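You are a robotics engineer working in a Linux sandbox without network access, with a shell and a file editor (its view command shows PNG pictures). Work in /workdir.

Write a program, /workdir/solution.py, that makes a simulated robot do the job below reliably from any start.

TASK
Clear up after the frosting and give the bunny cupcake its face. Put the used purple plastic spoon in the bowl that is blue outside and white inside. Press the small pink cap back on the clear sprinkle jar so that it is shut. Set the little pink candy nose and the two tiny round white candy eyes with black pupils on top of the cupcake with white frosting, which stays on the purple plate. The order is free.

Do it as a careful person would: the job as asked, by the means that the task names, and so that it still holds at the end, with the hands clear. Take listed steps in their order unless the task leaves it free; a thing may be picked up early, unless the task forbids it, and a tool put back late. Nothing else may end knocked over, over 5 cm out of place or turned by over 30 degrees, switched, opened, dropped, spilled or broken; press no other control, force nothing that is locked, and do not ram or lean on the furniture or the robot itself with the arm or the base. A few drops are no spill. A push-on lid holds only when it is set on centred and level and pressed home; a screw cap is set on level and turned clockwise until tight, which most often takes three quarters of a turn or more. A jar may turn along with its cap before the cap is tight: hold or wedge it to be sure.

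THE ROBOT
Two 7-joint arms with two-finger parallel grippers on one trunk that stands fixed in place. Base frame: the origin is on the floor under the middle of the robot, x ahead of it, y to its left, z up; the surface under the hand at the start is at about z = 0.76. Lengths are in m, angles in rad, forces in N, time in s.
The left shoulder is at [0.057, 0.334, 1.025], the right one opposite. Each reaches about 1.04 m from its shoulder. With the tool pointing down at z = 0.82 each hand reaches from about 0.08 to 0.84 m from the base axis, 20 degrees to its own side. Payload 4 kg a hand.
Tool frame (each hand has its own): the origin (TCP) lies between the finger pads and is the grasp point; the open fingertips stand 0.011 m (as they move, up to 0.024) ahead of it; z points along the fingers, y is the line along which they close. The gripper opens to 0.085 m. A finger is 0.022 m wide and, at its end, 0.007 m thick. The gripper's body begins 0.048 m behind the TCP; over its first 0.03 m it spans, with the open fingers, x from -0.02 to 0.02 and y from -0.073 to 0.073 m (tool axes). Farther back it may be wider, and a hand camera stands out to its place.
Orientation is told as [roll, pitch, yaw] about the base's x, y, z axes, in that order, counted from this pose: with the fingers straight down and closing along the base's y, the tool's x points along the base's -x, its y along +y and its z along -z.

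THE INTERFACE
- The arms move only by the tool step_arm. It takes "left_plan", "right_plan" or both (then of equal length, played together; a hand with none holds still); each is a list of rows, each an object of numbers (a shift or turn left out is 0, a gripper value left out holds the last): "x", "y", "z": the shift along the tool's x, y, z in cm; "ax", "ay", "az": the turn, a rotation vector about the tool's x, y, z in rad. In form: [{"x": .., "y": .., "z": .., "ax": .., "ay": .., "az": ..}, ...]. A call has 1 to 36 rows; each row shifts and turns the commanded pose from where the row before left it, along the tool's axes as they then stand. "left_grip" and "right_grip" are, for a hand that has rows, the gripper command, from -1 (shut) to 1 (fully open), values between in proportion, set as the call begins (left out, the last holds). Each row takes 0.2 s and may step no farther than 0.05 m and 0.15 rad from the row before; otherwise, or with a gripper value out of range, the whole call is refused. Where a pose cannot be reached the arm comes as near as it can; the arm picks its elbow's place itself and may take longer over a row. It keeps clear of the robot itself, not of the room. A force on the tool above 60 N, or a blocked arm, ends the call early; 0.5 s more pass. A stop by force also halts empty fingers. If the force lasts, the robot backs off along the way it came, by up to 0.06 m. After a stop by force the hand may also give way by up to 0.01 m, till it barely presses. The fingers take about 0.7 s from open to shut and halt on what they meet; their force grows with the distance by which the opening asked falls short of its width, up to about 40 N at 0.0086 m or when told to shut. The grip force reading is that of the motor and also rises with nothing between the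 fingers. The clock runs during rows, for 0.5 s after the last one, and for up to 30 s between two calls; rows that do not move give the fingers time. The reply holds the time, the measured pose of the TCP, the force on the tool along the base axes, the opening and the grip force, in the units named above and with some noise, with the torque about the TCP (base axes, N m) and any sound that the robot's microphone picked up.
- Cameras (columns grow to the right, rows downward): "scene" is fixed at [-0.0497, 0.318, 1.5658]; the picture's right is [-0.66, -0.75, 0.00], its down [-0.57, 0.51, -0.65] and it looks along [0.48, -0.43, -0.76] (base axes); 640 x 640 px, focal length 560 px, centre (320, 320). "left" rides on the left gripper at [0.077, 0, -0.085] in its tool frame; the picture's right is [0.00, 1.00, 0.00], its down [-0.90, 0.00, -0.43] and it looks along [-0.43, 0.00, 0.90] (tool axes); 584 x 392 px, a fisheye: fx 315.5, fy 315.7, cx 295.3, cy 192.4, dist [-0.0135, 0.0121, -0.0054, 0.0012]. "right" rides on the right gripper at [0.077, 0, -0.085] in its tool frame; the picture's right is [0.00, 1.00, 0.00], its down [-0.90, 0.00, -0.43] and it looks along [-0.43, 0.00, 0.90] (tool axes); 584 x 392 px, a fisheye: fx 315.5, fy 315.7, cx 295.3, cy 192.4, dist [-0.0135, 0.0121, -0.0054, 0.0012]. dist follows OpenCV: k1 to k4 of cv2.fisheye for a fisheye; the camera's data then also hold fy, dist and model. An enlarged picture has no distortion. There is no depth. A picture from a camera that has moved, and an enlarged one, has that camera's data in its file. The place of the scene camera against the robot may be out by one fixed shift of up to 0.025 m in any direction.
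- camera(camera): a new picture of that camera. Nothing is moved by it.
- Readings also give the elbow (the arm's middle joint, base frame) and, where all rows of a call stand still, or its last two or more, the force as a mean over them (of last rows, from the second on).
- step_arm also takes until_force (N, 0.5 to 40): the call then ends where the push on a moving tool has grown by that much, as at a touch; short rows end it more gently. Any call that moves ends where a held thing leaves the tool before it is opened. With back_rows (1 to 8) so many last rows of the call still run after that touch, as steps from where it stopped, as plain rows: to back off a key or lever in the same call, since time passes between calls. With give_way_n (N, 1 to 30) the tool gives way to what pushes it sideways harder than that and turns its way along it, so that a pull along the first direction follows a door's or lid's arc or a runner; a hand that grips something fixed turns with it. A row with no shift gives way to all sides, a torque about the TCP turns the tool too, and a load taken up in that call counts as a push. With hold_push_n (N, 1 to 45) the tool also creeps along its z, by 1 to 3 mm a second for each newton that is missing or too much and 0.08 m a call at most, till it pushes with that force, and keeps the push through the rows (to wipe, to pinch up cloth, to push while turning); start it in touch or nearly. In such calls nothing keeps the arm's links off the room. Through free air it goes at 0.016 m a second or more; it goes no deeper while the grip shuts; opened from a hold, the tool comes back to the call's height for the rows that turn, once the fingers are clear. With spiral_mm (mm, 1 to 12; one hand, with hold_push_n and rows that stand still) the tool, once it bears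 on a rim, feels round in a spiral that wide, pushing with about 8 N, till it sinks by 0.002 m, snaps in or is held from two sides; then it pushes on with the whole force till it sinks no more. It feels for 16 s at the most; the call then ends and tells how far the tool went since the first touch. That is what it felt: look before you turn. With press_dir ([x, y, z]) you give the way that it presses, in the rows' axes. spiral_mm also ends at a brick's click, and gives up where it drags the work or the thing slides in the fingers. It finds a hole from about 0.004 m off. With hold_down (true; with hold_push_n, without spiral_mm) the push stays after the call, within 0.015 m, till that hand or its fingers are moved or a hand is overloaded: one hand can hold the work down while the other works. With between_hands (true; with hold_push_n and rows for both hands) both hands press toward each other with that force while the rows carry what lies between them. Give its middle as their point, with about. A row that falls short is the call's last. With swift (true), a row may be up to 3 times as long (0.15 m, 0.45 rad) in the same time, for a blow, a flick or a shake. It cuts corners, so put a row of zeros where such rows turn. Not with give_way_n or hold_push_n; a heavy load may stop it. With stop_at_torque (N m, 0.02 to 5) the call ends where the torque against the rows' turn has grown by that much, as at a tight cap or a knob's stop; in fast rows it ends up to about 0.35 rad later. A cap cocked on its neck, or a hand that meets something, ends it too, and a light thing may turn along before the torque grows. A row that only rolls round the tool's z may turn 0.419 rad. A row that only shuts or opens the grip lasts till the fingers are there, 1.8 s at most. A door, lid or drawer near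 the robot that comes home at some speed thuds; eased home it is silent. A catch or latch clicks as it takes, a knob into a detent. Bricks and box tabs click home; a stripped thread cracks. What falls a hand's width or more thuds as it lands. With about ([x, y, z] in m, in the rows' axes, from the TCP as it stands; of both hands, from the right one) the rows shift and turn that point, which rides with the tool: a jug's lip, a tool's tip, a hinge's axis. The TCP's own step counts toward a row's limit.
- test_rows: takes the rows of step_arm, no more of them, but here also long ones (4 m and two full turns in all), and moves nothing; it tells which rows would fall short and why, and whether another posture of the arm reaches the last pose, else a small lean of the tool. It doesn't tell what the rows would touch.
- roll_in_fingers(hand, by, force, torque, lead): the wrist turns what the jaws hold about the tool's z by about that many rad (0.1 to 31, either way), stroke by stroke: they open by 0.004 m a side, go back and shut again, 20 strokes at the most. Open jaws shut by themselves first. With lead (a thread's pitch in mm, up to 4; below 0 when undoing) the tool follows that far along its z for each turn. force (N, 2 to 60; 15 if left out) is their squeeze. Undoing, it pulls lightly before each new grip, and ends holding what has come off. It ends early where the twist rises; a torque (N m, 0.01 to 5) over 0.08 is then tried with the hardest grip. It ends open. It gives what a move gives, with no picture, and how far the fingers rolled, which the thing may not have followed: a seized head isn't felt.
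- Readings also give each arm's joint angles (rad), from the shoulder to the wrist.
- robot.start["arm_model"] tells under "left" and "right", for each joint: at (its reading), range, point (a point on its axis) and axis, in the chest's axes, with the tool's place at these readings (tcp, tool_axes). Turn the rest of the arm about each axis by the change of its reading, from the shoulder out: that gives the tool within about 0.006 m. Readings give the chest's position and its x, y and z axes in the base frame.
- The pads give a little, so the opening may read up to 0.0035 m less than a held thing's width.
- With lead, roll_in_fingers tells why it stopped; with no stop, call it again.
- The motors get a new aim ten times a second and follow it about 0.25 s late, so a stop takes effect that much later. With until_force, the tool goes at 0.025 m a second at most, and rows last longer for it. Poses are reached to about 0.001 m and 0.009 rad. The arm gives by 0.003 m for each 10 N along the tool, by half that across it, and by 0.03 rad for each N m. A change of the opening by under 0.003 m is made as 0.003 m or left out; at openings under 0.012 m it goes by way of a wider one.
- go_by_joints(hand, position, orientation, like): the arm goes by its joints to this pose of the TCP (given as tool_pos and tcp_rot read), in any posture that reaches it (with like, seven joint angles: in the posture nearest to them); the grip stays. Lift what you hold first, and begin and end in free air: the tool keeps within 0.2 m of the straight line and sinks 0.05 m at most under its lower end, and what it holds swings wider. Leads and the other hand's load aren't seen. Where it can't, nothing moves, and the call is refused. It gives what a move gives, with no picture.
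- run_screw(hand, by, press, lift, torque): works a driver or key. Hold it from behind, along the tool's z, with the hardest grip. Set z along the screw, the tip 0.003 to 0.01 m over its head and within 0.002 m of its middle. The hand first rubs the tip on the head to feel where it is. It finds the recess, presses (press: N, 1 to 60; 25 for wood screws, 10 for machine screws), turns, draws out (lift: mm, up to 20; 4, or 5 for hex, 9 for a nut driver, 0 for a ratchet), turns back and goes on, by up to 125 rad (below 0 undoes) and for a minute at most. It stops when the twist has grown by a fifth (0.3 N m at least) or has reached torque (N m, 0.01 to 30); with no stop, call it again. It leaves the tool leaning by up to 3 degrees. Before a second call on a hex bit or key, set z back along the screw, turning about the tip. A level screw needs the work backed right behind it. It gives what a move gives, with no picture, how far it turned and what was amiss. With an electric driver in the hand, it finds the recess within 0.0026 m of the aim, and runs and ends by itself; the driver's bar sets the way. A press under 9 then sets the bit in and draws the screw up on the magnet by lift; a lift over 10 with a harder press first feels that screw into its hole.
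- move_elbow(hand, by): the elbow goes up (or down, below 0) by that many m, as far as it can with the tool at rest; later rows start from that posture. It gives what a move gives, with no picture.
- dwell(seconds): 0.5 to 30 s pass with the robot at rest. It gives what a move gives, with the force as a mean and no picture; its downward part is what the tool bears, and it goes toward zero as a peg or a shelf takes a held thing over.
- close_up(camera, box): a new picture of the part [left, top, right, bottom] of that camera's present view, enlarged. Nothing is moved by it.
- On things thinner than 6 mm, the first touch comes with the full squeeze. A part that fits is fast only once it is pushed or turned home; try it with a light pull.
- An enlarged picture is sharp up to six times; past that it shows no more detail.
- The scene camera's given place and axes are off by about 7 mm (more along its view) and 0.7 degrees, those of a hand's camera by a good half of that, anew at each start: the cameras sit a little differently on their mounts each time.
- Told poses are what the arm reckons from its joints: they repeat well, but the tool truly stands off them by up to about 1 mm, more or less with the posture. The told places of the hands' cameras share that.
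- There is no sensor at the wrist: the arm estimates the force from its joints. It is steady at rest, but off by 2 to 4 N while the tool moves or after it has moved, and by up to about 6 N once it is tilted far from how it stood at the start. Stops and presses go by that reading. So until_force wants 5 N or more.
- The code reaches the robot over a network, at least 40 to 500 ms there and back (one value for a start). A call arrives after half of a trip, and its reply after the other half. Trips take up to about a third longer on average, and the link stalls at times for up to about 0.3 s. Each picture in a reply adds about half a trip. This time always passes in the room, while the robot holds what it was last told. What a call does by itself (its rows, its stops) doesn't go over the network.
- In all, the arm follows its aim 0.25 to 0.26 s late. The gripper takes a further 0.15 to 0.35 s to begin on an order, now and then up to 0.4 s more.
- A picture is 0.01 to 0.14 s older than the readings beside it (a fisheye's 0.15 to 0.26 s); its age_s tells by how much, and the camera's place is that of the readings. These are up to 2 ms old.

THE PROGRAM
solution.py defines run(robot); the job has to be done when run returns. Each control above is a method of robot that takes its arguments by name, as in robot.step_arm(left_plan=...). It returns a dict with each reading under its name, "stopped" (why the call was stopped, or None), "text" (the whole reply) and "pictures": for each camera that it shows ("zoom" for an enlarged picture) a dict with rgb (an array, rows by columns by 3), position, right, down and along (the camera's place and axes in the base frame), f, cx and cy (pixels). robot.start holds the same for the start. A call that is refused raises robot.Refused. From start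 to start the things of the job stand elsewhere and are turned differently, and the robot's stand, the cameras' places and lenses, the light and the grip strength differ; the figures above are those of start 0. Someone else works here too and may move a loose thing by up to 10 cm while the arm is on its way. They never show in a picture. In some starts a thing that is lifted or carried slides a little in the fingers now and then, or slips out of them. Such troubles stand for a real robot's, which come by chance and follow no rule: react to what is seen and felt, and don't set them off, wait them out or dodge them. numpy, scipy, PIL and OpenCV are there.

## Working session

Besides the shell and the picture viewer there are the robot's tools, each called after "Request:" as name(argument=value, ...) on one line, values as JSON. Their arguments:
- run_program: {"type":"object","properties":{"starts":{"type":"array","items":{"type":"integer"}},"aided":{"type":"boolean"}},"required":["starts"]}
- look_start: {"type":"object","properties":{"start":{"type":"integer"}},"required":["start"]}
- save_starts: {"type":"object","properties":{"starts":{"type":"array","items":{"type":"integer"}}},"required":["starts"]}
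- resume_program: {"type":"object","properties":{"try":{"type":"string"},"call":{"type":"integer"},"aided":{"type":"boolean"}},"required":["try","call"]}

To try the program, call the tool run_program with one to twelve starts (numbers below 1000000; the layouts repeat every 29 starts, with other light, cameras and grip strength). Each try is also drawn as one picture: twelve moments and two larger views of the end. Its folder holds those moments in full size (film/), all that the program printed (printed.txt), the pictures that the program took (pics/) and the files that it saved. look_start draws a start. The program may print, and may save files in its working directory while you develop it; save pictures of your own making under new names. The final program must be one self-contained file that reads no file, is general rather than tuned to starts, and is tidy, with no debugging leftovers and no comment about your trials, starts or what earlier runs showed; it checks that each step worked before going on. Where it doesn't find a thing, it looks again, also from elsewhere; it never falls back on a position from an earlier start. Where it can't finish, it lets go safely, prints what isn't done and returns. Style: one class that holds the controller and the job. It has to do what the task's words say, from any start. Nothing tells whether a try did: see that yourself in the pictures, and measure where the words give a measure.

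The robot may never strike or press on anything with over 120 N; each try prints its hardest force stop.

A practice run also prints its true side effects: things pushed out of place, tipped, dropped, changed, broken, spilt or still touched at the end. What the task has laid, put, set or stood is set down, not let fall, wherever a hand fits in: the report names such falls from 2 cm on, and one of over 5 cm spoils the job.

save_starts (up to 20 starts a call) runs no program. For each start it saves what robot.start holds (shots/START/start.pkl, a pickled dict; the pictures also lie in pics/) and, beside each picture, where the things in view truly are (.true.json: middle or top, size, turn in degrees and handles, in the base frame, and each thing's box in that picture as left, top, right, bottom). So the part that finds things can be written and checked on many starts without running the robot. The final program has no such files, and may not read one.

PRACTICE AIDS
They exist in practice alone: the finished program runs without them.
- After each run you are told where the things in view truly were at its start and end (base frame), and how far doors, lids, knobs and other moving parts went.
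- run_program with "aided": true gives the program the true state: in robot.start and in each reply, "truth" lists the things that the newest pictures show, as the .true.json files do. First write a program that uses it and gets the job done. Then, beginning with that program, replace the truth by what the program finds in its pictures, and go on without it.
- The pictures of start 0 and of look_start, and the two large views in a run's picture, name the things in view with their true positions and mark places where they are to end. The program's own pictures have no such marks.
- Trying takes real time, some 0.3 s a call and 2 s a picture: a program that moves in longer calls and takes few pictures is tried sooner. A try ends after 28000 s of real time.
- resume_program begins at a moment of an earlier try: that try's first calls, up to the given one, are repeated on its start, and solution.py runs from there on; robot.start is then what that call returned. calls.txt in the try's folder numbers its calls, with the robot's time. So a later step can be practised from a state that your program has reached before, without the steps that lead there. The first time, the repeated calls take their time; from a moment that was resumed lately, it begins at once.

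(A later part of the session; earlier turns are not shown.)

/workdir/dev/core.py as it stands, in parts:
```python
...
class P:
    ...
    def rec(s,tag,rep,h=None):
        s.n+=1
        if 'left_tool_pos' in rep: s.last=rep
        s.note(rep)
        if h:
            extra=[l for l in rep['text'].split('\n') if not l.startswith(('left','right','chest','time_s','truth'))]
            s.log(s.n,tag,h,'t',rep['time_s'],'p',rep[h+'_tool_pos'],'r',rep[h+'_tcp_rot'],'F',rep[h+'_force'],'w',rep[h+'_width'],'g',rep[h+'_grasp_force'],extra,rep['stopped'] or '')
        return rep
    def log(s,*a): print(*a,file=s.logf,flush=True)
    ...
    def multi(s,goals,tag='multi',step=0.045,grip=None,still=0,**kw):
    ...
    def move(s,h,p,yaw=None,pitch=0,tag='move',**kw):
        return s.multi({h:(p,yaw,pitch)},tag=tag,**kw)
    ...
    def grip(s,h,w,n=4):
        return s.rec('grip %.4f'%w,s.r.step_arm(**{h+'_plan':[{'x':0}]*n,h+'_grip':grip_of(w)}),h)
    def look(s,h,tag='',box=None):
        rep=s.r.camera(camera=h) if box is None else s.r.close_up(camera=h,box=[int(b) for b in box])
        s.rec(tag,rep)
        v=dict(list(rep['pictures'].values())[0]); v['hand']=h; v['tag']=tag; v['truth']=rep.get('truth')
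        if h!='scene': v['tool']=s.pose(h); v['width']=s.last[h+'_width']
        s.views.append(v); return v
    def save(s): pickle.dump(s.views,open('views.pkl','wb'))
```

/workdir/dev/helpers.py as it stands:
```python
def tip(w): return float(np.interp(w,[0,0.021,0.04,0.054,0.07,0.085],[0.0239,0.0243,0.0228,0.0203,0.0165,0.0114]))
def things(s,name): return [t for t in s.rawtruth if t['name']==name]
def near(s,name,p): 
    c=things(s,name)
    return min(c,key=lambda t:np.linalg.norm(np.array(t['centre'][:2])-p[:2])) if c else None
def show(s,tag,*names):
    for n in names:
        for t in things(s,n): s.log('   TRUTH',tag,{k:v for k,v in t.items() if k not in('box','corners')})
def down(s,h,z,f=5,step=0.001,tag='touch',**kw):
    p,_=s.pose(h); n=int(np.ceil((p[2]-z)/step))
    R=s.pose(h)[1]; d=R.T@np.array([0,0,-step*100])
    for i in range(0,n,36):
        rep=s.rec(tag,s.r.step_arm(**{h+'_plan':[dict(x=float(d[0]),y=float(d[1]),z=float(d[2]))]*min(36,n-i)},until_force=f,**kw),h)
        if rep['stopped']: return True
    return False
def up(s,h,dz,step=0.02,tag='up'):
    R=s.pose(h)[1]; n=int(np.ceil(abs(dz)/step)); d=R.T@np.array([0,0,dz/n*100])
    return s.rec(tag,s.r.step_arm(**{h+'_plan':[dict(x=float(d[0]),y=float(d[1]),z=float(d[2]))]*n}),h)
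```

```bash
cd /workdir; cat dev/core.py dev/helpers.py - > solution.py <<'EOF'
def run(robot):
    s=P(robot); q=np.pi/2; h='left'; Y=2*q
    c=np.array([0.474,0.249]); out=[]
    for amt,w in [(a,w) for w in (0.0085,0.0081,0.0078,0.0075,0.0072,0.0069,0.0066) for a in (0,0.001,0.002)]:
        s.log('=====',amt,w)
        s.move(h,(c[0],c[1],0.80),Y,grip=0.018)
        s.look(h); c=np.array(near(s,'candy eye',c)['centre'])
        s.move(h,(c[0],c[1],0.789),Y)
        down(s,h,0.775)
        if amt: up(s,h,-amt,tag='press')
        r=s.grip(h,w,5); o=[amt,w,r['left_tool_pos'][2],r['left_width'],r['left_grasp_force'],bool(r['stopped'])]
        r=up(s,h,0.02,step=0.005); o+=[r['left_width'],r['left_grasp_force'],bool(r['stopped'])]
        s.move(h,(c[0]+0.15,c[1]-0.1,0.83),Y+1); r=s.move(h,(c[0],c[1],0.80),Y); o+=[r['left_width'],r['left_grasp_force']]
        s.look(h,'up',box=[245,200,345,300]); t=near(s,'candy eye',c); o+=[t['centre'],t['tilt'],np.round(t['centre'][2]-r['left_tool_pos'][2],4)]
        if t['centre'][2]>0.77: s.move(h,(c[0],c[1],0.7855),Y,step=0.005)
        s.grip(h,0.018); s.log('RESULT',o)
    s.save()
EOF
```

```text
(no output)
```

Request:
resume_program(try="runs/007_start29", call=55, aided=true)

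```text
start 29: the program ran to its end; ended at 440 s after 240 calls; force stops 0; side effects: none; picture: runs/009_start29/film.png
truly, at the start (base frame, m): plastic spoon middle [0.295, -0.181, 0.766], turned 63.0 degrees; cereal bowl middle [0.518, -0.15, 0.794], turned 90.0 degrees; sprinkle jar middle [0.346, 0.171, 0.812], turned -173.0 degrees; candy nose middle [0.575, 0.167, 0.762], turned 112.0 degrees; frosted cupcake middle [0.355, 0.019, 0.789]; candy eye middle [0.474, 0.249, 0.762], turned -170.0 degrees; candy eye middle [0.541, 0.056, 0.762], turned -127.0 degrees; golden syrup bottle flip lid middle [0.57, 0.5, 0.931], turned to -0.0 degrees (shut 0.0, open 150.0); golden syrup bottle middle [0.57, 0.5, 0.843], turned 110.0 degrees; sugar bunny ear middle [0.395, -0.039, 0.765], turned 114.0 degrees; sugar bunny ear middle [0.407, -0.012, 0.765], turned 98.0 degrees; plastic plate middle [0.353, 0.0, 0.77], turned 93.0 degrees; liquorice whisker middle [0.331, -0.043, 0.764], turned 150.0 degrees; plastic spoon middle [0.413, 0.475, 0.766], turned -174.0 degrees; liquorice whisker middle [0.319, -0.018, 0.764], turned 120.0 degrees; jar cap middle [0.38, 0.24, 0.765], turned 90.0 degrees
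truly, at the end (base frame, m): plastic spoon middle [0.295, -0.181, 0.766], turned 63.0 degrees; cereal bowl middle [0.518, -0.15, 0.794], turned 90.0 degrees; sprinkle jar middle [0.347, 0.171, 0.812], turned -174.0 degrees; candy nose middle [0.378, 0.02, 0.811], turned -180.0 degrees; frosted cupcake middle [0.355, 0.019, 0.789]; candy eye middle [0.614, 0.169, 0.762], turned -108.0 degrees; candy eye middle [0.541, 0.056, 0.762], turned -127.0 degrees; sponge middle [0.738, 0.045, 0.776]; turntable platter middle [0.615, -0.43, 0.823], turned to 0.0 degrees (shut 0.0, open 360.0); sugar bunny ear middle [0.407, -0.012, 0.765], turned 98.0 degrees; jar cap middle [0.347, 0.171, 0.861], turned 87.0 degrees; ramekin middle [0.675, 0.445, 0.783], turned 90.0 degrees; sugar bunny ear middle [0.731, -0.098, 0.765], turned 130.0 degrees; sugar bunny ear middle [0.395, -0.039, 0.765], turned 114.0 degrees; plastic plate middle [0.353, 0.0, 0.77], turned 93.0 degrees; cake turntable middle [0.615, -0.43, 0.786], turned 90.0 degrees
truly, parts that move: golden syrup bottle flip lid turns from 0 (shut) to 150 (open) degrees: -0 at the start, -0 to -0 on the way, -0 at the end; turntable platter turns from 0 (shut) to 360 (open) degrees: 0 at the start, 0 to 0 on the way, 0 at the end
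```

```bash
cd /workdir; d=$(ls -d runs/* | tail -1); echo $d; grep "RESULT" $d/log.txt | sed 's/np.float64//'
```

```text
runs/009_start29
RESULT [0, 0.0085, 0.7848, 0.0094, 0.0, False, 0.0094, 0.0, False, 0.0094, 0.0, [0.474, 0.249, 0.762], 0, (-0.038)]
RESULT [0.001, 0.0085, 0.785, 0.0086, 0.6, False, 0.0086, 0.2, False, 0.0086, 0.2, [0.474, 0.25, 0.779], 1, (-0.0225)]
RESULT [0.002, 0.0085, 0.7849, 0.009, 0.4, False, 0.009, 0.1, False, 0.009, 0.1, [0.473, 0.249, 0.762], 0, (-0.0381)]
RESULT [0, 0.0081, 0.785, 0.0086, 0.7, False, 0.0086, 0.7, False, 0.0086, 0.7, [0.473, 0.249, 0.777], 1, (-0.0229)]
RESULT [0.001, 0.0081, 0.7847, 0.0086, 0.9, False, 0.0086, 0.2, False, 0.0086, 0.0, [0.472, 0.25, 0.762], 0, (-0.0374)]
RESULT [0.002, 0.0081, 0.7871, 0.0097, 0.7, False, 0.009, 0.1, False, 0.009, 0.0, [0.47, 0.253, 0.762], 0, (-0.0365)]
RESULT [0, 0.0078, 0.785, 0.0082, 0.0, False, 0.0082, 0.7, False, 0.0082, 0.0, [0.471, 0.252, 0.775], 1, (-0.0233)]
RESULT [0.001, 0.0078, 0.785, 0.0086, 0.2, False, 0.0086, 0.1, False, 0.0082, 0.0, [0.614, 0.157, 0.762], 180, (-0.0389)]
RESULT [0.002, 0.0078, 0.7852, 0.009, 1.2, False, 0.009, 0.8, False, 0.009, 0.5, [0.615, 0.158, 0.776], 180, (-0.0241)]
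RESULT [0, 0.0075, 0.7851, 0.009, 2.8, False, 0.009, 3.1, False, 0.009, 3.6, [0.615, 0.157, 0.777], 180, (-0.0232)]
RESULT [0.001, 0.0075, 0.785, 0.009, 4.1, False, 0.009, 5.0, False, 0.009, 4.2, [0.617, 0.159, 0.776], 178, (-0.0235)]
RESULT [0.002, 0.0075, 0.7851, 0.009, 5.0, False, 0.009, 5.4, False, 0.009, 5.2, [0.615, 0.16, 0.777], 180, (-0.0236)]
RESULT [0, 0.0072, 0.7852, 0.009, 21.2, False, 0.009, 20.9, False, 0.009, 20.6, [0.616, 0.161, 0.776], 180, (-0.0237)]
RESULT [0.001, 0.0072, 0.7851, 0.009, 20.7, False, 0.009, 20.8, False, 0.009, 20.5, [0.615, 0.161, 0.777], 173, (-0.023)]
RESULT [0.002, 0.0072, 0.7853, 0.009, 19.9, False, 0.009, 19.9, False, 0.009, 19.5, [0.614, 0.163, 0.777], 179, (-0.0225)]
RESULT [0, 0.0069, 0.7854, 0.009, 20.2, False, 0.009, 20.6, False, 0.009, 20.5, [0.615, 0.165, 0.777], 180, (-0.0234)]
RESULT [0.001, 0.0069, 0.785, 0.009, 20.2, False, 0.009, 20.0, False, 0.009, 20.6, [0.615, 0.166, 0.776], 178, (-0.0232)]
RESULT [0.002, 0.0069, 0.7848, 0.0086, 20.9, False, 0.0086, 21.3, False, 0.0086, 21.2, [0.613, 0.166, 0.778], 156, (-0.0233)]
RESULT [0, 0.0066, 0.7853, 0.009, 21.1, False, 0.009, 21.1, False, 0.009, 20.5, [0.612, 0.168, 0.777], 180, (-0.0228)]
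RESULT [0.001, 0.0066, 0.7851, 0.009, 20.3, False, 0.009, 20.3, False, 0.009, 20.5, [0.614, 0.17, 0.777], 180, (-0.0227)]
RESULT [0.002, 0.0066, 0.785, 0.009, 20.5, False, 0.009, 19.9, False, 0.009, 20.6, [0.613, 0.17, 0.777], 180, (-0.023)]
```

```bash
cd /workdir; ls -ld --time-style=full-iso runs/*; cat dev/core.py dev/helpers.py - > solution.py <<'EOF'
def run(robot):
    s=P(robot); q=np.pi/2; h='left'; Y=2*q
    s.multi({'left':((0.62,0.14,1.0),2*q,0),'right':((0.45,-0.4,1.03),2*q,0)})
    s.look(h); eyes=[np.array(t['centre']) for t in things(s,'candy eye')]
    eyes.sort(key=lambda c:np.hypot(c[0]-0.06,c[1]-0.33))
    rng=np.random.default_rng(int(robot.start['pictures']['scene']['f']*10))
    tests=[(a,w) for w in (0.0075,0.0072,0.0069,0.0066) for a in (0,0.001)]; rng.shuffle(tests)
    c=eyes.pop(0); s.move(h,(c[0],c[1],0.95),Y,grip=0.018)
    for amt,w in tests:
        s.log('=====',amt,w)
        s.move(h,(c[0],c[1],0.80),Y)
        s.look(h); t=near(s,'candy eye',c); c=np.array(t['centre'])
        if t['tilt']>30:
            if not eyes: break
            s.move(h,(c[0],c[1],0.93),Y); c=eyes.pop(0); s.move(h,(c[0],c[1],0.93),Y); s.move(h,(c[0],c[1],0.80),Y)
        s.move(h,(c[0],c[1],0.788),Y)
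        down(s,h,0.775)
        if amt: up(s,h,-amt,tag='press')
        r=s.grip(h,w,2); o=[amt,w,r['left_tool_pos'][2],r['left_width'],r['left_grasp_force'],bool(r['stopped'])]
        r=up(s,h,0.008,step=0.004); o+=[r['left_width'],r['left_grasp_force'],bool(r['stopped'])]
        r=s.rec('shake',robot.step_arm(left_plan=[{'z':-3},{'z':3},{'z':-3,'az':0.14},{'z':3,'az':-0.14},{'z':-3,'y':1},{'z':3,'y':-1}]),h); o+=[r['left_width'],r['left_grasp_force'],bool(r['stopped'])]
        s.look(h,'up',box=[245,200,345,300]); t=near(s,'candy eye',c); o+=[t['centre'],t['tilt'],float(np.round(t['centre'][2]-r['left_tool_pos'][2],4))]
        if t['centre'][2]>0.765: s.move(h,(c[0],c[1],0.7855),Y,step=0.005)
        s.grip(h,0.018,1); s.log('RESULT',o)
    s.save()
EOF
```

```text
drwxr-xr-x 4 agent agent 4096 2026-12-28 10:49:18.327361362 +0000 runs/003_start0
drwxr-xr-x 4 agent agent 4096 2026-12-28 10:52:50.987371528 +0000 runs/004_start29
drwxr-xr-x 4 agent agent 4096 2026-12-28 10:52:49.339371449 +0000 runs/004_start3
drwxr-xr-x 4 agent agent 4096 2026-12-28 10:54:28.515376191 +0000 runs/005_start12
drwxr-xr-x 4 agent agent 4096 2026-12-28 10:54:22.103375884 +0000 runs/005_start29
drwxr-xr-x 4 agent agent 4096 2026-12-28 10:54:24.255375987 +0000 runs/005_start3
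drwxr-xr-x 4 agent agent 4096 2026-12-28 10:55:47.483379966 +0000 runs/006_start12
drwxr-xr-x 4 agent agent 4096 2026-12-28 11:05:45.951408576 +0000 runs/007_start29
drwxr-xr-x 4 agent agent 4096 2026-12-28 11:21:26.535453542 +0000 runs/008_start29
drwxr-xr-x 4 agent agent 4096 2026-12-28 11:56:55.743555332 +0000 runs/009_start29
```

Request:
run_program(starts=[1,8,10,37], aided=true)

```text
start 1: the program ran to its end; ended at 98 s after 81 calls; force stops 0; side effects: none; picture: runs/010_start1/film.png
truly, at the start (base frame, m): plastic spoon middle [0.522, -0.38, 0.766], turned 8.0 degrees; cereal bowl middle [0.562, -0.25, 0.794], turned 90.0 degrees; sprinkle jar middle [0.408, 0.055, 0.812], turned -70.0 degrees; candy nose middle [0.593, 0.152, 0.762], turned 168.0 degrees; frosted cupcake middle [0.399, -0.081, 0.789]; candy eye middle [0.712, 0.178, 0.762], turned 156.0 degrees; candy eye middle [0.642, 0.044, 0.762], turned 102.0 degrees; golden syrup bottle flip lid middle [0.62, 0.4, 0.931], turned to -0.0 degrees (shut 0.0, open 150.0); jar cap middle [0.43, 0.14, 0.765], turned 90.0 degrees; sugar bunny ear middle [0.439, -0.139, 0.765], turned 114.0 degrees; liquorice whisker middle [0.375, -0.143, 0.764], turned 150.0 degrees; plastic plate middle [0.397, -0.1, 0.77], turned 93.0 degrees; sugar bunny ear middle [0.451, -0.112, 0.765], turned 98.0 degrees; plastic spoon middle [0.457, 0.375, 0.766], turned -174.0 degrees; golden syrup bottle middle [0.62, 0.4, 0.843], turned 110.0 degrees
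truly, at the end (base frame, m): plastic spoon middle [0.522, -0.38, 0.766], turned 8.0 degrees; cereal bowl middle [0.562, -0.25, 0.794], turned 90.0 degrees; sprinkle jar middle [0.408, 0.055, 0.812], turned -70.0 degrees; candy nose middle [0.593, 0.152, 0.762], turned 168.0 degrees; frosted cupcake middle [0.399, -0.081, 0.789]; candy eye middle [0.712, 0.178, 0.762], turned 156.0 degrees; candy eye middle [0.642, 0.04, 0.762], turned 108.0 degrees; sponge middle [0.782, -0.055, 0.776]; jar cap middle [0.43, 0.14, 0.765], turned 90.0 degrees; sugar bunny ear middle [0.451, -0.112, 0.765], turned 98.0 degrees; sugar bunny ear middle [0.439, -0.139, 0.765], turned 114.0 degrees; sugar bunny ear middle [0.775, -0.198, 0.765], turned 130.0 degrees; plastic plate middle [0.397, -0.1, 0.77], turned 93.0 degrees; plastic plate middle [0.742, -0.24, 0.77], turned 86.0 degrees; ramekin middle [0.725, 0.345, 0.783], turned 90.0 degrees; sugar bunny ear middle [0.782, -0.235, 0.765], turned 82.0 degrees
truly, parts that move: golden syrup bottle flip lid turns from 0 (shut) to 150 (open) degrees: -0 at the start, -0 to -0 on the way, -0 at the end; turntable platter turns from 0 (shut) to 360 (open) degrees: 0 at the start, 0 to 0 on the way, 0 at the end

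start 8: the program ran to its end; ended at 87 s after 82 calls; force stops 0; side effects: none; picture: runs/010_start8/film.png
truly, at the start (base frame, m): plastic spoon middle [0.43, -0.424, 0.766], turned 28.0 degrees; cereal bowl middle [0.515, -0.208, 0.794], turned 90.0 degrees; sprinkle jar middle [0.544, 0.303, 0.812], turned 164.0 degrees; candy nose middle [0.514, 0.147, 0.762], turned -91.0 degrees; frosted cupcake middle [0.352, -0.039, 0.789]; candy eye middle [0.678, 0.131, 0.762], turned 98.0 degrees; candy eye middle [0.487, 0.199, 0.762], turned 87.0 degrees; golden syrup bottle flip lid middle [0.62, 0.4, 0.931], turned to -0.0 degrees (shut 0.0, open 150.0); jar cap middle [0.43, 0.14, 0.765], turned 90.0 degrees; plastic plate middle [0.35, -0.058, 0.77], turned 93.0 degrees; sugar bunny ear middle [0.392, -0.097, 0.765], turned 114.0 degrees; liquorice whisker middle [0.328, -0.101, 0.764], turned 150.0 degrees; sugar bunny ear middle [0.404, -0.07, 0.765], turned 98.0 degrees; liquorice whisker middle [0.316, -0.076, 0.764], turned 120.0 degrees; golden syrup bottle middle [0.62, 0.4, 0.843], turned 110.0 degrees; plastic spoon middle [0.41, 0.417, 0.766], turned -174.0 degrees
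truly, at the end (base frame, m): plastic spoon middle [0.43, -0.424, 0.766], turned 28.0 degrees; cereal bowl middle [0.515, -0.208, 0.794], turned 90.0 degrees; sprinkle jar middle [0.544, 0.303, 0.812], turned 164.0 degrees; candy nose middle [0.514, 0.147, 0.762], turned -91.0 degrees; frosted cupcake middle [0.352, -0.039, 0.789]; candy eye middle [0.678, 0.131, 0.762], turned 98.0 degrees; candy eye middle [0.487, 0.199, 0.762], turned 72.0 degrees; jar cap middle [0.43, 0.14, 0.765], turned 90.0 degrees; plastic spoon middle [0.41, 0.417, 0.766], turned -174.0 degrees; golden syrup bottle middle [0.62, 0.4, 0.843], turned 110.0 degrees; sugar bunny ear middle [0.404, -0.07, 0.765], turned 98.0 degrees; plastic plate middle [0.35, -0.058, 0.77], turned 93.0 degrees; sugar bunny ear middle [0.392, -0.097, 0.765], turned 114.0 degrees; sponge middle [0.735, -0.013, 0.776]; turntable platter middle [0.665, -0.53, 0.823], turned to 0.0 degrees (shut 0.0, open 360.0); liquorice whisker middle [0.328, -0.101, 0.764], turned 150.0 degrees
truly, parts that move: golden syrup bottle flip lid turns from 0 (shut) to 150 (open) degrees: -0 at the start, -0 to -0 on the way, -0 at the end; turntable platter turns from 0 (shut) to 360 (open) degrees: 0 at the start, 0 to 0 on the way, 0 at the end

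start 10: the program ran to its end; ended at 90 s after 84 calls; force stops 0; side effects: none; picture: runs/010_start10/film.png
truly, at the start (base frame, m): plastic spoon middle [0.337, -0.48, 0.766], turned 9.0 degrees; cereal bowl middle [0.391, -0.308, 0.794], turned -71.0 degrees; sprinkle jar middle [0.615, 0.179, 0.812], turned -54.0 degrees; candy nose middle [0.6, 0.094, 0.762], turned -16.0 degrees; frosted cupcake middle [0.302, -0.042, 0.789]; candy eye middle [0.702, 0.131, 0.762], turned 83.0 degrees; candy eye middle [0.533, 0.096, 0.762], turned -94.0 degrees; plastic plate middle [0.645, -0.201, 0.77], turned 86.0 degrees; sugar bunny ear middle [0.648, -0.239, 0.765], turned -100.0 degrees; turntable platter middle [0.615, -0.43, 0.823], turned to 0.0 degrees (shut 0.0, open 360.0); sugar bunny ear middle [0.68, -0.236, 0.765], turned 100.0 degrees; sugar bunny ear middle [0.685, -0.196, 0.765], turned 82.0 degrees; sugar bunny ear middle [0.342, -0.1, 0.765], turned 114.0 degrees; sugar bunny ear middle [0.678, -0.159, 0.765], turned 130.0 degrees; sugar bunny ear middle [0.354, -0.073, 0.765], turned 98.0 degrees; jar cap middle [0.38, 0.24, 0.765], turned 90.0 degrees
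truly, at the end (base frame, m): plastic spoon middle [0.337, -0.48, 0.766], turned 9.0 degrees; cereal bowl middle [0.391, -0.308, 0.794], turned -71.0 degrees; sprinkle jar middle [0.615, 0.179, 0.812], turned -54.0 degrees; candy nose middle [0.6, 0.094, 0.762], turned -16.0 degrees; frosted cupcake middle [0.302, -0.042, 0.789]; candy eye middle [0.702, 0.131, 0.762], turned 83.0 degrees; candy eye middle [0.529, 0.091, 0.762], turned -108.0 degrees; sponge middle [0.685, -0.016, 0.776]; jar cap middle [0.38, 0.24, 0.765], turned 90.0 degrees; sugar bunny ear middle [0.354, -0.073, 0.765], turned 98.0 degrees; turntable platter middle [0.615, -0.43, 0.823], turned to 0.0 degrees (shut 0.0, open 360.0); sugar bunny ear middle [0.342, -0.1, 0.765], turned 114.0 degrees; plastic plate middle [0.3, -0.061, 0.77], turned 93.0 degrees; sugar bunny ear middle [0.678, -0.159, 0.765], turned 130.0 degrees; cake turntable middle [0.615, -0.43, 0.786], turned 90.0 degrees; plastic plate middle [0.645, -0.201, 0.77], turned 86.0 degrees
truly, parts that move: turntable platter turns from 0 (shut) to 360 (open) degrees: 0 at the start, 0 to 0 on the way, 0 at the end; golden syrup bottle flip lid turns from 0 (shut) to 150 (open) degrees: -0 at the start, -0 to -0 on the way, -0 at the end

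start 37: the program ran to its end; ended at 100 s after 83 calls; force stops 0; side effects: none; picture: runs/010_start37/film.png
truly, at the start (base frame, m): plastic spoon middle [0.43, -0.424, 0.766], turned 28.0 degrees; cereal bowl middle [0.515, -0.208, 0.794], turned 90.0 degrees; sprinkle jar middle [0.544, 0.303, 0.812], turned 164.0 degrees; candy nose middle [0.514, 0.147, 0.762], turned -91.0 degrees; frosted cupcake middle [0.352, -0.039, 0.789]; jar cap middle [0.43, 0.14, 0.765], turned 90.0 degrees; golden syrup bottle flip lid middle [0.62, 0.4, 0.931], turned to -0.0 degrees (shut 0.0, open 150.0); sugar bunny ear middle [0.392, -0.097, 0.765], turned 114.0 degrees; sugar bunny ear middle [0.404, -0.07, 0.765], turned 98.0 degrees; liquorice whisker middle [0.328, -0.101, 0.764], turned 150.0 degrees; plastic plate middle [0.35, -0.058, 0.77], turned 93.0 degrees; liquorice whisker middle [0.316, -0.076, 0.764], turned 120.0 degrees; liquorice whisker middle [0.295, -0.052, 0.764], turned 90.0 degrees; golden syrup bottle middle [0.62, 0.4, 0.843], turned 110.0 degrees; plastic spoon middle [0.41, 0.417, 0.766], turned -174.0 degrees; plastic plate middle [0.695, -0.198, 0.77], turned 86.0 degrees
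truly, at the end (base frame, m): plastic spoon middle [0.43, -0.424, 0.766], turned 28.0 degrees; cereal bowl middle [0.515, -0.208, 0.794], turned 90.0 degrees; sprinkle jar middle [0.544, 0.303, 0.812], turned 164.0 degrees; candy nose middle [0.514, 0.147, 0.762], turned -91.0 degrees; frosted cupcake middle [0.352, -0.039, 0.789]; candy eye middle [0.68, 0.168, 0.762], turned 35.0 degrees; candy eye middle [0.487, 0.199, 0.762], turned 87.0 degrees; ramekin middle [0.725, 0.345, 0.783], turned 90.0 degrees; sponge middle [0.735, -0.013, 0.776]; frosting tub middle [0.9, 0.1, 0.806], turned 90.0 degrees; golden syrup bottle middle [0.62, 0.4, 0.843], turned 110.0 degrees; jar cap middle [0.43, 0.14, 0.765], turned 90.0 degrees; golden syrup bottle flip lid middle [0.62, 0.4, 0.931], turned to -0.0 degrees (shut 0.0, open 150.0); turntable platter middle [0.665, -0.53, 0.823], turned to 0.0 degrees (shut 0.0, open 360.0); sugar bunny ear middle [0.728, -0.156, 0.765], turned 130.0 degrees; sugar bunny ear middle [0.735, -0.193, 0.765], turned 82.0 degrees
truly, parts that move: golden syrup bottle flip lid turns from 0 (shut) to 150 (open) degrees: -0 at the start, -0 to -0 on the way, -0 at the end; turntable platter turns from 0 (shut) to 360 (open) degrees: 0 at the start, 0 to 0 on the way, 0 at the end
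```

```bash
cd /workdir; for d in runs/010_*; do echo $d; grep "RESULT" $d/log.txt | sed 's/np.float64//g' | sort -k3,3; done
```

```text
runs/010_start1
RESULT [0, 0.0066, 0.7884, 0.007, 0.1, True, 0.007, 0.0, False, 0.007, 0.1, False, [0.643, 0.043, 0.762], 0, -0.0341]
RESULT [0.001, 0.0066, 0.7882, 0.0055, 0.0, True, 0.0055, 0.0, False, 0.0055, 0.2, False, [0.642, 0.04, 0.762], 0, -0.0334]
RESULT [0, 0.0069, 0.7877, 0.0062, 0.0, False, 0.0062, 0.0, False, 0.0062, 0.1, False, [0.64, 0.048, 0.762], 0, -0.0299]
RESULT [0.001, 0.0069, 0.7842, 0.0082, 18.1, False, 0.0055, 0.4, True, 0.0059, 0.1, False, [0.643, 0.042, 0.762], 0, -0.0331]
RESULT [0, 0.0072, 0.7844, 0.0082, 2.6, False, 0.0082, 2.0, False, 0.0082, 2.3, False, [0.641, 0.044, 0.77], 0, -0.0217]
RESULT [0.001, 0.0072, 0.7875, 0.0023, 0.1, False, 0.0062, 0.1, False, 0.0062, 0.2, False, [0.642, 0.044, 0.762], 0, -0.0333]
RESULT [0, 0.0075, 0.7843, 0.0082, 0.8, False, 0.0082, 1.1, False, 0.0082, 0.8, False, [0.641, 0.045, 0.77], 0, -0.022]
RESULT [0.001, 0.0075, 0.7842, 0.0082, 0.4, False, 0.0082, 0.1, False, 0.0082, 0.0, False, [0.641, 0.045, 0.762], 0, -0.0288]
runs/010_start10
RESULT [0, 0.0066, 0.7885, 0.0059, 0.0, True, 0.0059, 0.1, False, 0.0059, 0.0, False, [0.53, 0.091, 0.762], 0, -0.0343]
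RESULT [0.001, 0.0066, 0.7873, 0.0072, 0.0, False, 0.0068, 0.0, False, 0.0068, 0.0, False, [0.532, 0.092, 0.762], 0, -0.0295]
RESULT [0, 0.0069, 0.7845, 0.0079, 5.2, False, 0.0079, 5.4, False, 0.0079, 5.1, False, [0.531, 0.092, 0.77], 0, -0.0224]
RESULT [0.001, 0.0069, 0.7845, 0.0079, 5.8, False, 0.0079, 6.0, False, 0.0079, 5.6, False, [0.53, 0.091, 0.769], 0, -0.0225]
RESULT [0, 0.0072, 0.7847, 0.0079, 1.4, False, 0.0079, 2.3, False, 0.0079, 1.8, False, [0.53, 0.093, 0.77], 1, -0.0223]
RESULT [0.001, 0.0072, 0.7843, 0.0085, 0.9, False, 0.0085, 1.8, False, 0.0085, 1.2, False, [0.531, 0.092, 0.769], 1, -0.0228]
RESULT [0, 0.0075, 0.7844, 0.0079, 0.1, False, 0.0079, 0.0, False, 0.0079, 0.1, False, [0.529, 0.094, 0.762], 0, -0.0307]
RESULT [0.001, 0.0075, 0.7844, 0.0079, 0.9, False, 0.0079, 1.5, False, 0.0079, 1.1, False, [0.53, 0.094, 0.77], 0, -0.0219]
runs/010_start37
RESULT [0, 0.0066, 0.7867, 0.0073, 0.0, False, 0.0073, 0.0, False, 0.0073, 0.0, False, [0.682, 0.168, 0.762], 0, -0.0302]
RESULT [0.001, 0.0066, 0.7861, 0.0063, 0.4, False, 0.0063, 0.1, False, 0.0063, 0.1, False, [0.677, 0.132, 0.762], 0, -0.0287]
RESULT [0, 0.0069, 0.7859, 0.0056, 0.0, False, 0.0059, 0.0, False, 0.0059, 0.0, False, [0.677, 0.133, 0.762], 0, -0.0298]
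RESULT [0.001, 0.0069, 0.7839, 0.0084, 30.5, False, 0.0084, 30.6, False, 0.0073, 0.2, True, [0.682, 0.17, 0.762], 0, -0.0658]
RESULT [0, 0.0072, 0.7841, 0.008, 5.4, False, 0.008, 4.9, False, 0.008, 4.6, False, [0.682, 0.168, 0.77], 0, -0.0222]
RESULT [0.001, 0.0072, 0.7841, 0.008, 4.3, False, 0.008, 4.4, False, 0.008, 4.4, False, [0.677, 0.132, 0.769], 0, -0.0217]
RESULT [0, 0.0075, 0.7841, 0.008, 0.2, False, 0.008, 1.9, False, 0.008, 2.1, False, [0.677, 0.134, 0.77], 0, -0.022]
RESULT [0.001, 0.0075, 0.7839, 0.008, 2.5, False, 0.008, 3.0, False, 0.008, 2.9, False, [0.677, 0.134, 0.769], 0, -0.0222]
runs/010_start8
RESULT [0, 0.0066, 0.7883, 0.0065, 0.3, True, 0.0065, 0.0, False, 0.0065, 0.1, False, [0.489, 0.195, 0.762], 0, -0.0339]
RESULT [0.001, 0.0066, 0.786, 0.0065, 0.4, False, 0.0059, 0.1, False, 0.0059, 0.0, False, [0.486, 0.2, 0.762], 0, -0.0305]
RESULT [0, 0.0069, 0.7874, 0.0059, 0.0, False, 0.0059, 0.0, False, 0.0059, 0.0, False, [0.487, 0.199, 0.762], 0, -0.03]
RESULT [0.001, 0.0069, 0.7843, 0.0109, 0.0, False, 0.0068, 0.1, False, 0.0068, 0.0, False, [0.488, 0.201, 0.762], 0, -0.0296]
RESULT [0, 0.0072, 0.7843, 0.0081, 3.6, False, 0.0081, 3.2, False, 0.0081, 3.3, False, [0.489, 0.195, 0.77], 0, -0.0226]
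RESULT [0.001, 0.0072, 0.7849, 0.0071, 15.2, False, 0.0081, 0.1, True, 0.0081, 0.0, False, [0.489, 0.201, 0.762], 0, -0.0292]
RESULT [0, 0.0075, 0.7843, 0.0081, 0.3, False, 0.0081, 1.3, False, 0.0081, 1.4, False, [0.487, 0.201, 0.77], 0, -0.0224]
RESULT [0.001, 0.0075, 0.7843, 0.0084, 3.4, False, 0.0084, 3.9, False, 0.0084, 3.1, False, [0.487, 0.199, 0.769], 0, -0.0224]
```

```bash
cd /workdir
cat dev/core.py - > solution.py <<'EOF'
def run(robot):
    s=P(robot); q=np.pi/2
    L=[(0.52,0.40,1.03,3*q),(0.52,0.20,1.00,3*q),(0.58,0.18,1.03,2*q),(0.52,0.22,1.03,q),(0.52,0.0,1.00,q)]
    R=[(0.52,-0.02,1.00,3*q),(0.52,-0.28,1.03,3*q),(0.55,-0.32,1.03,2*q),(0.52,-0.20,1.00,q),(0.52,-0.48,1.03,q)]
    for l,r in zip(L,R):
        s.multi({'left':(l[:3],l[3],0),'right':(r[:3],r[3],0)},still=1)
        s.look('left','survey'); s.look('right','survey')
    s.multi({'left':((0.55,0.15,1.0),q,0),'right':((0.5,-0.3,1.0),q,0)},still=4,grip=0.018)
    for h in ('left','right'): s.look(h,'fingers',box=[235,190,355,310])
    s.save()
EOF
```

```text
(no output)
```

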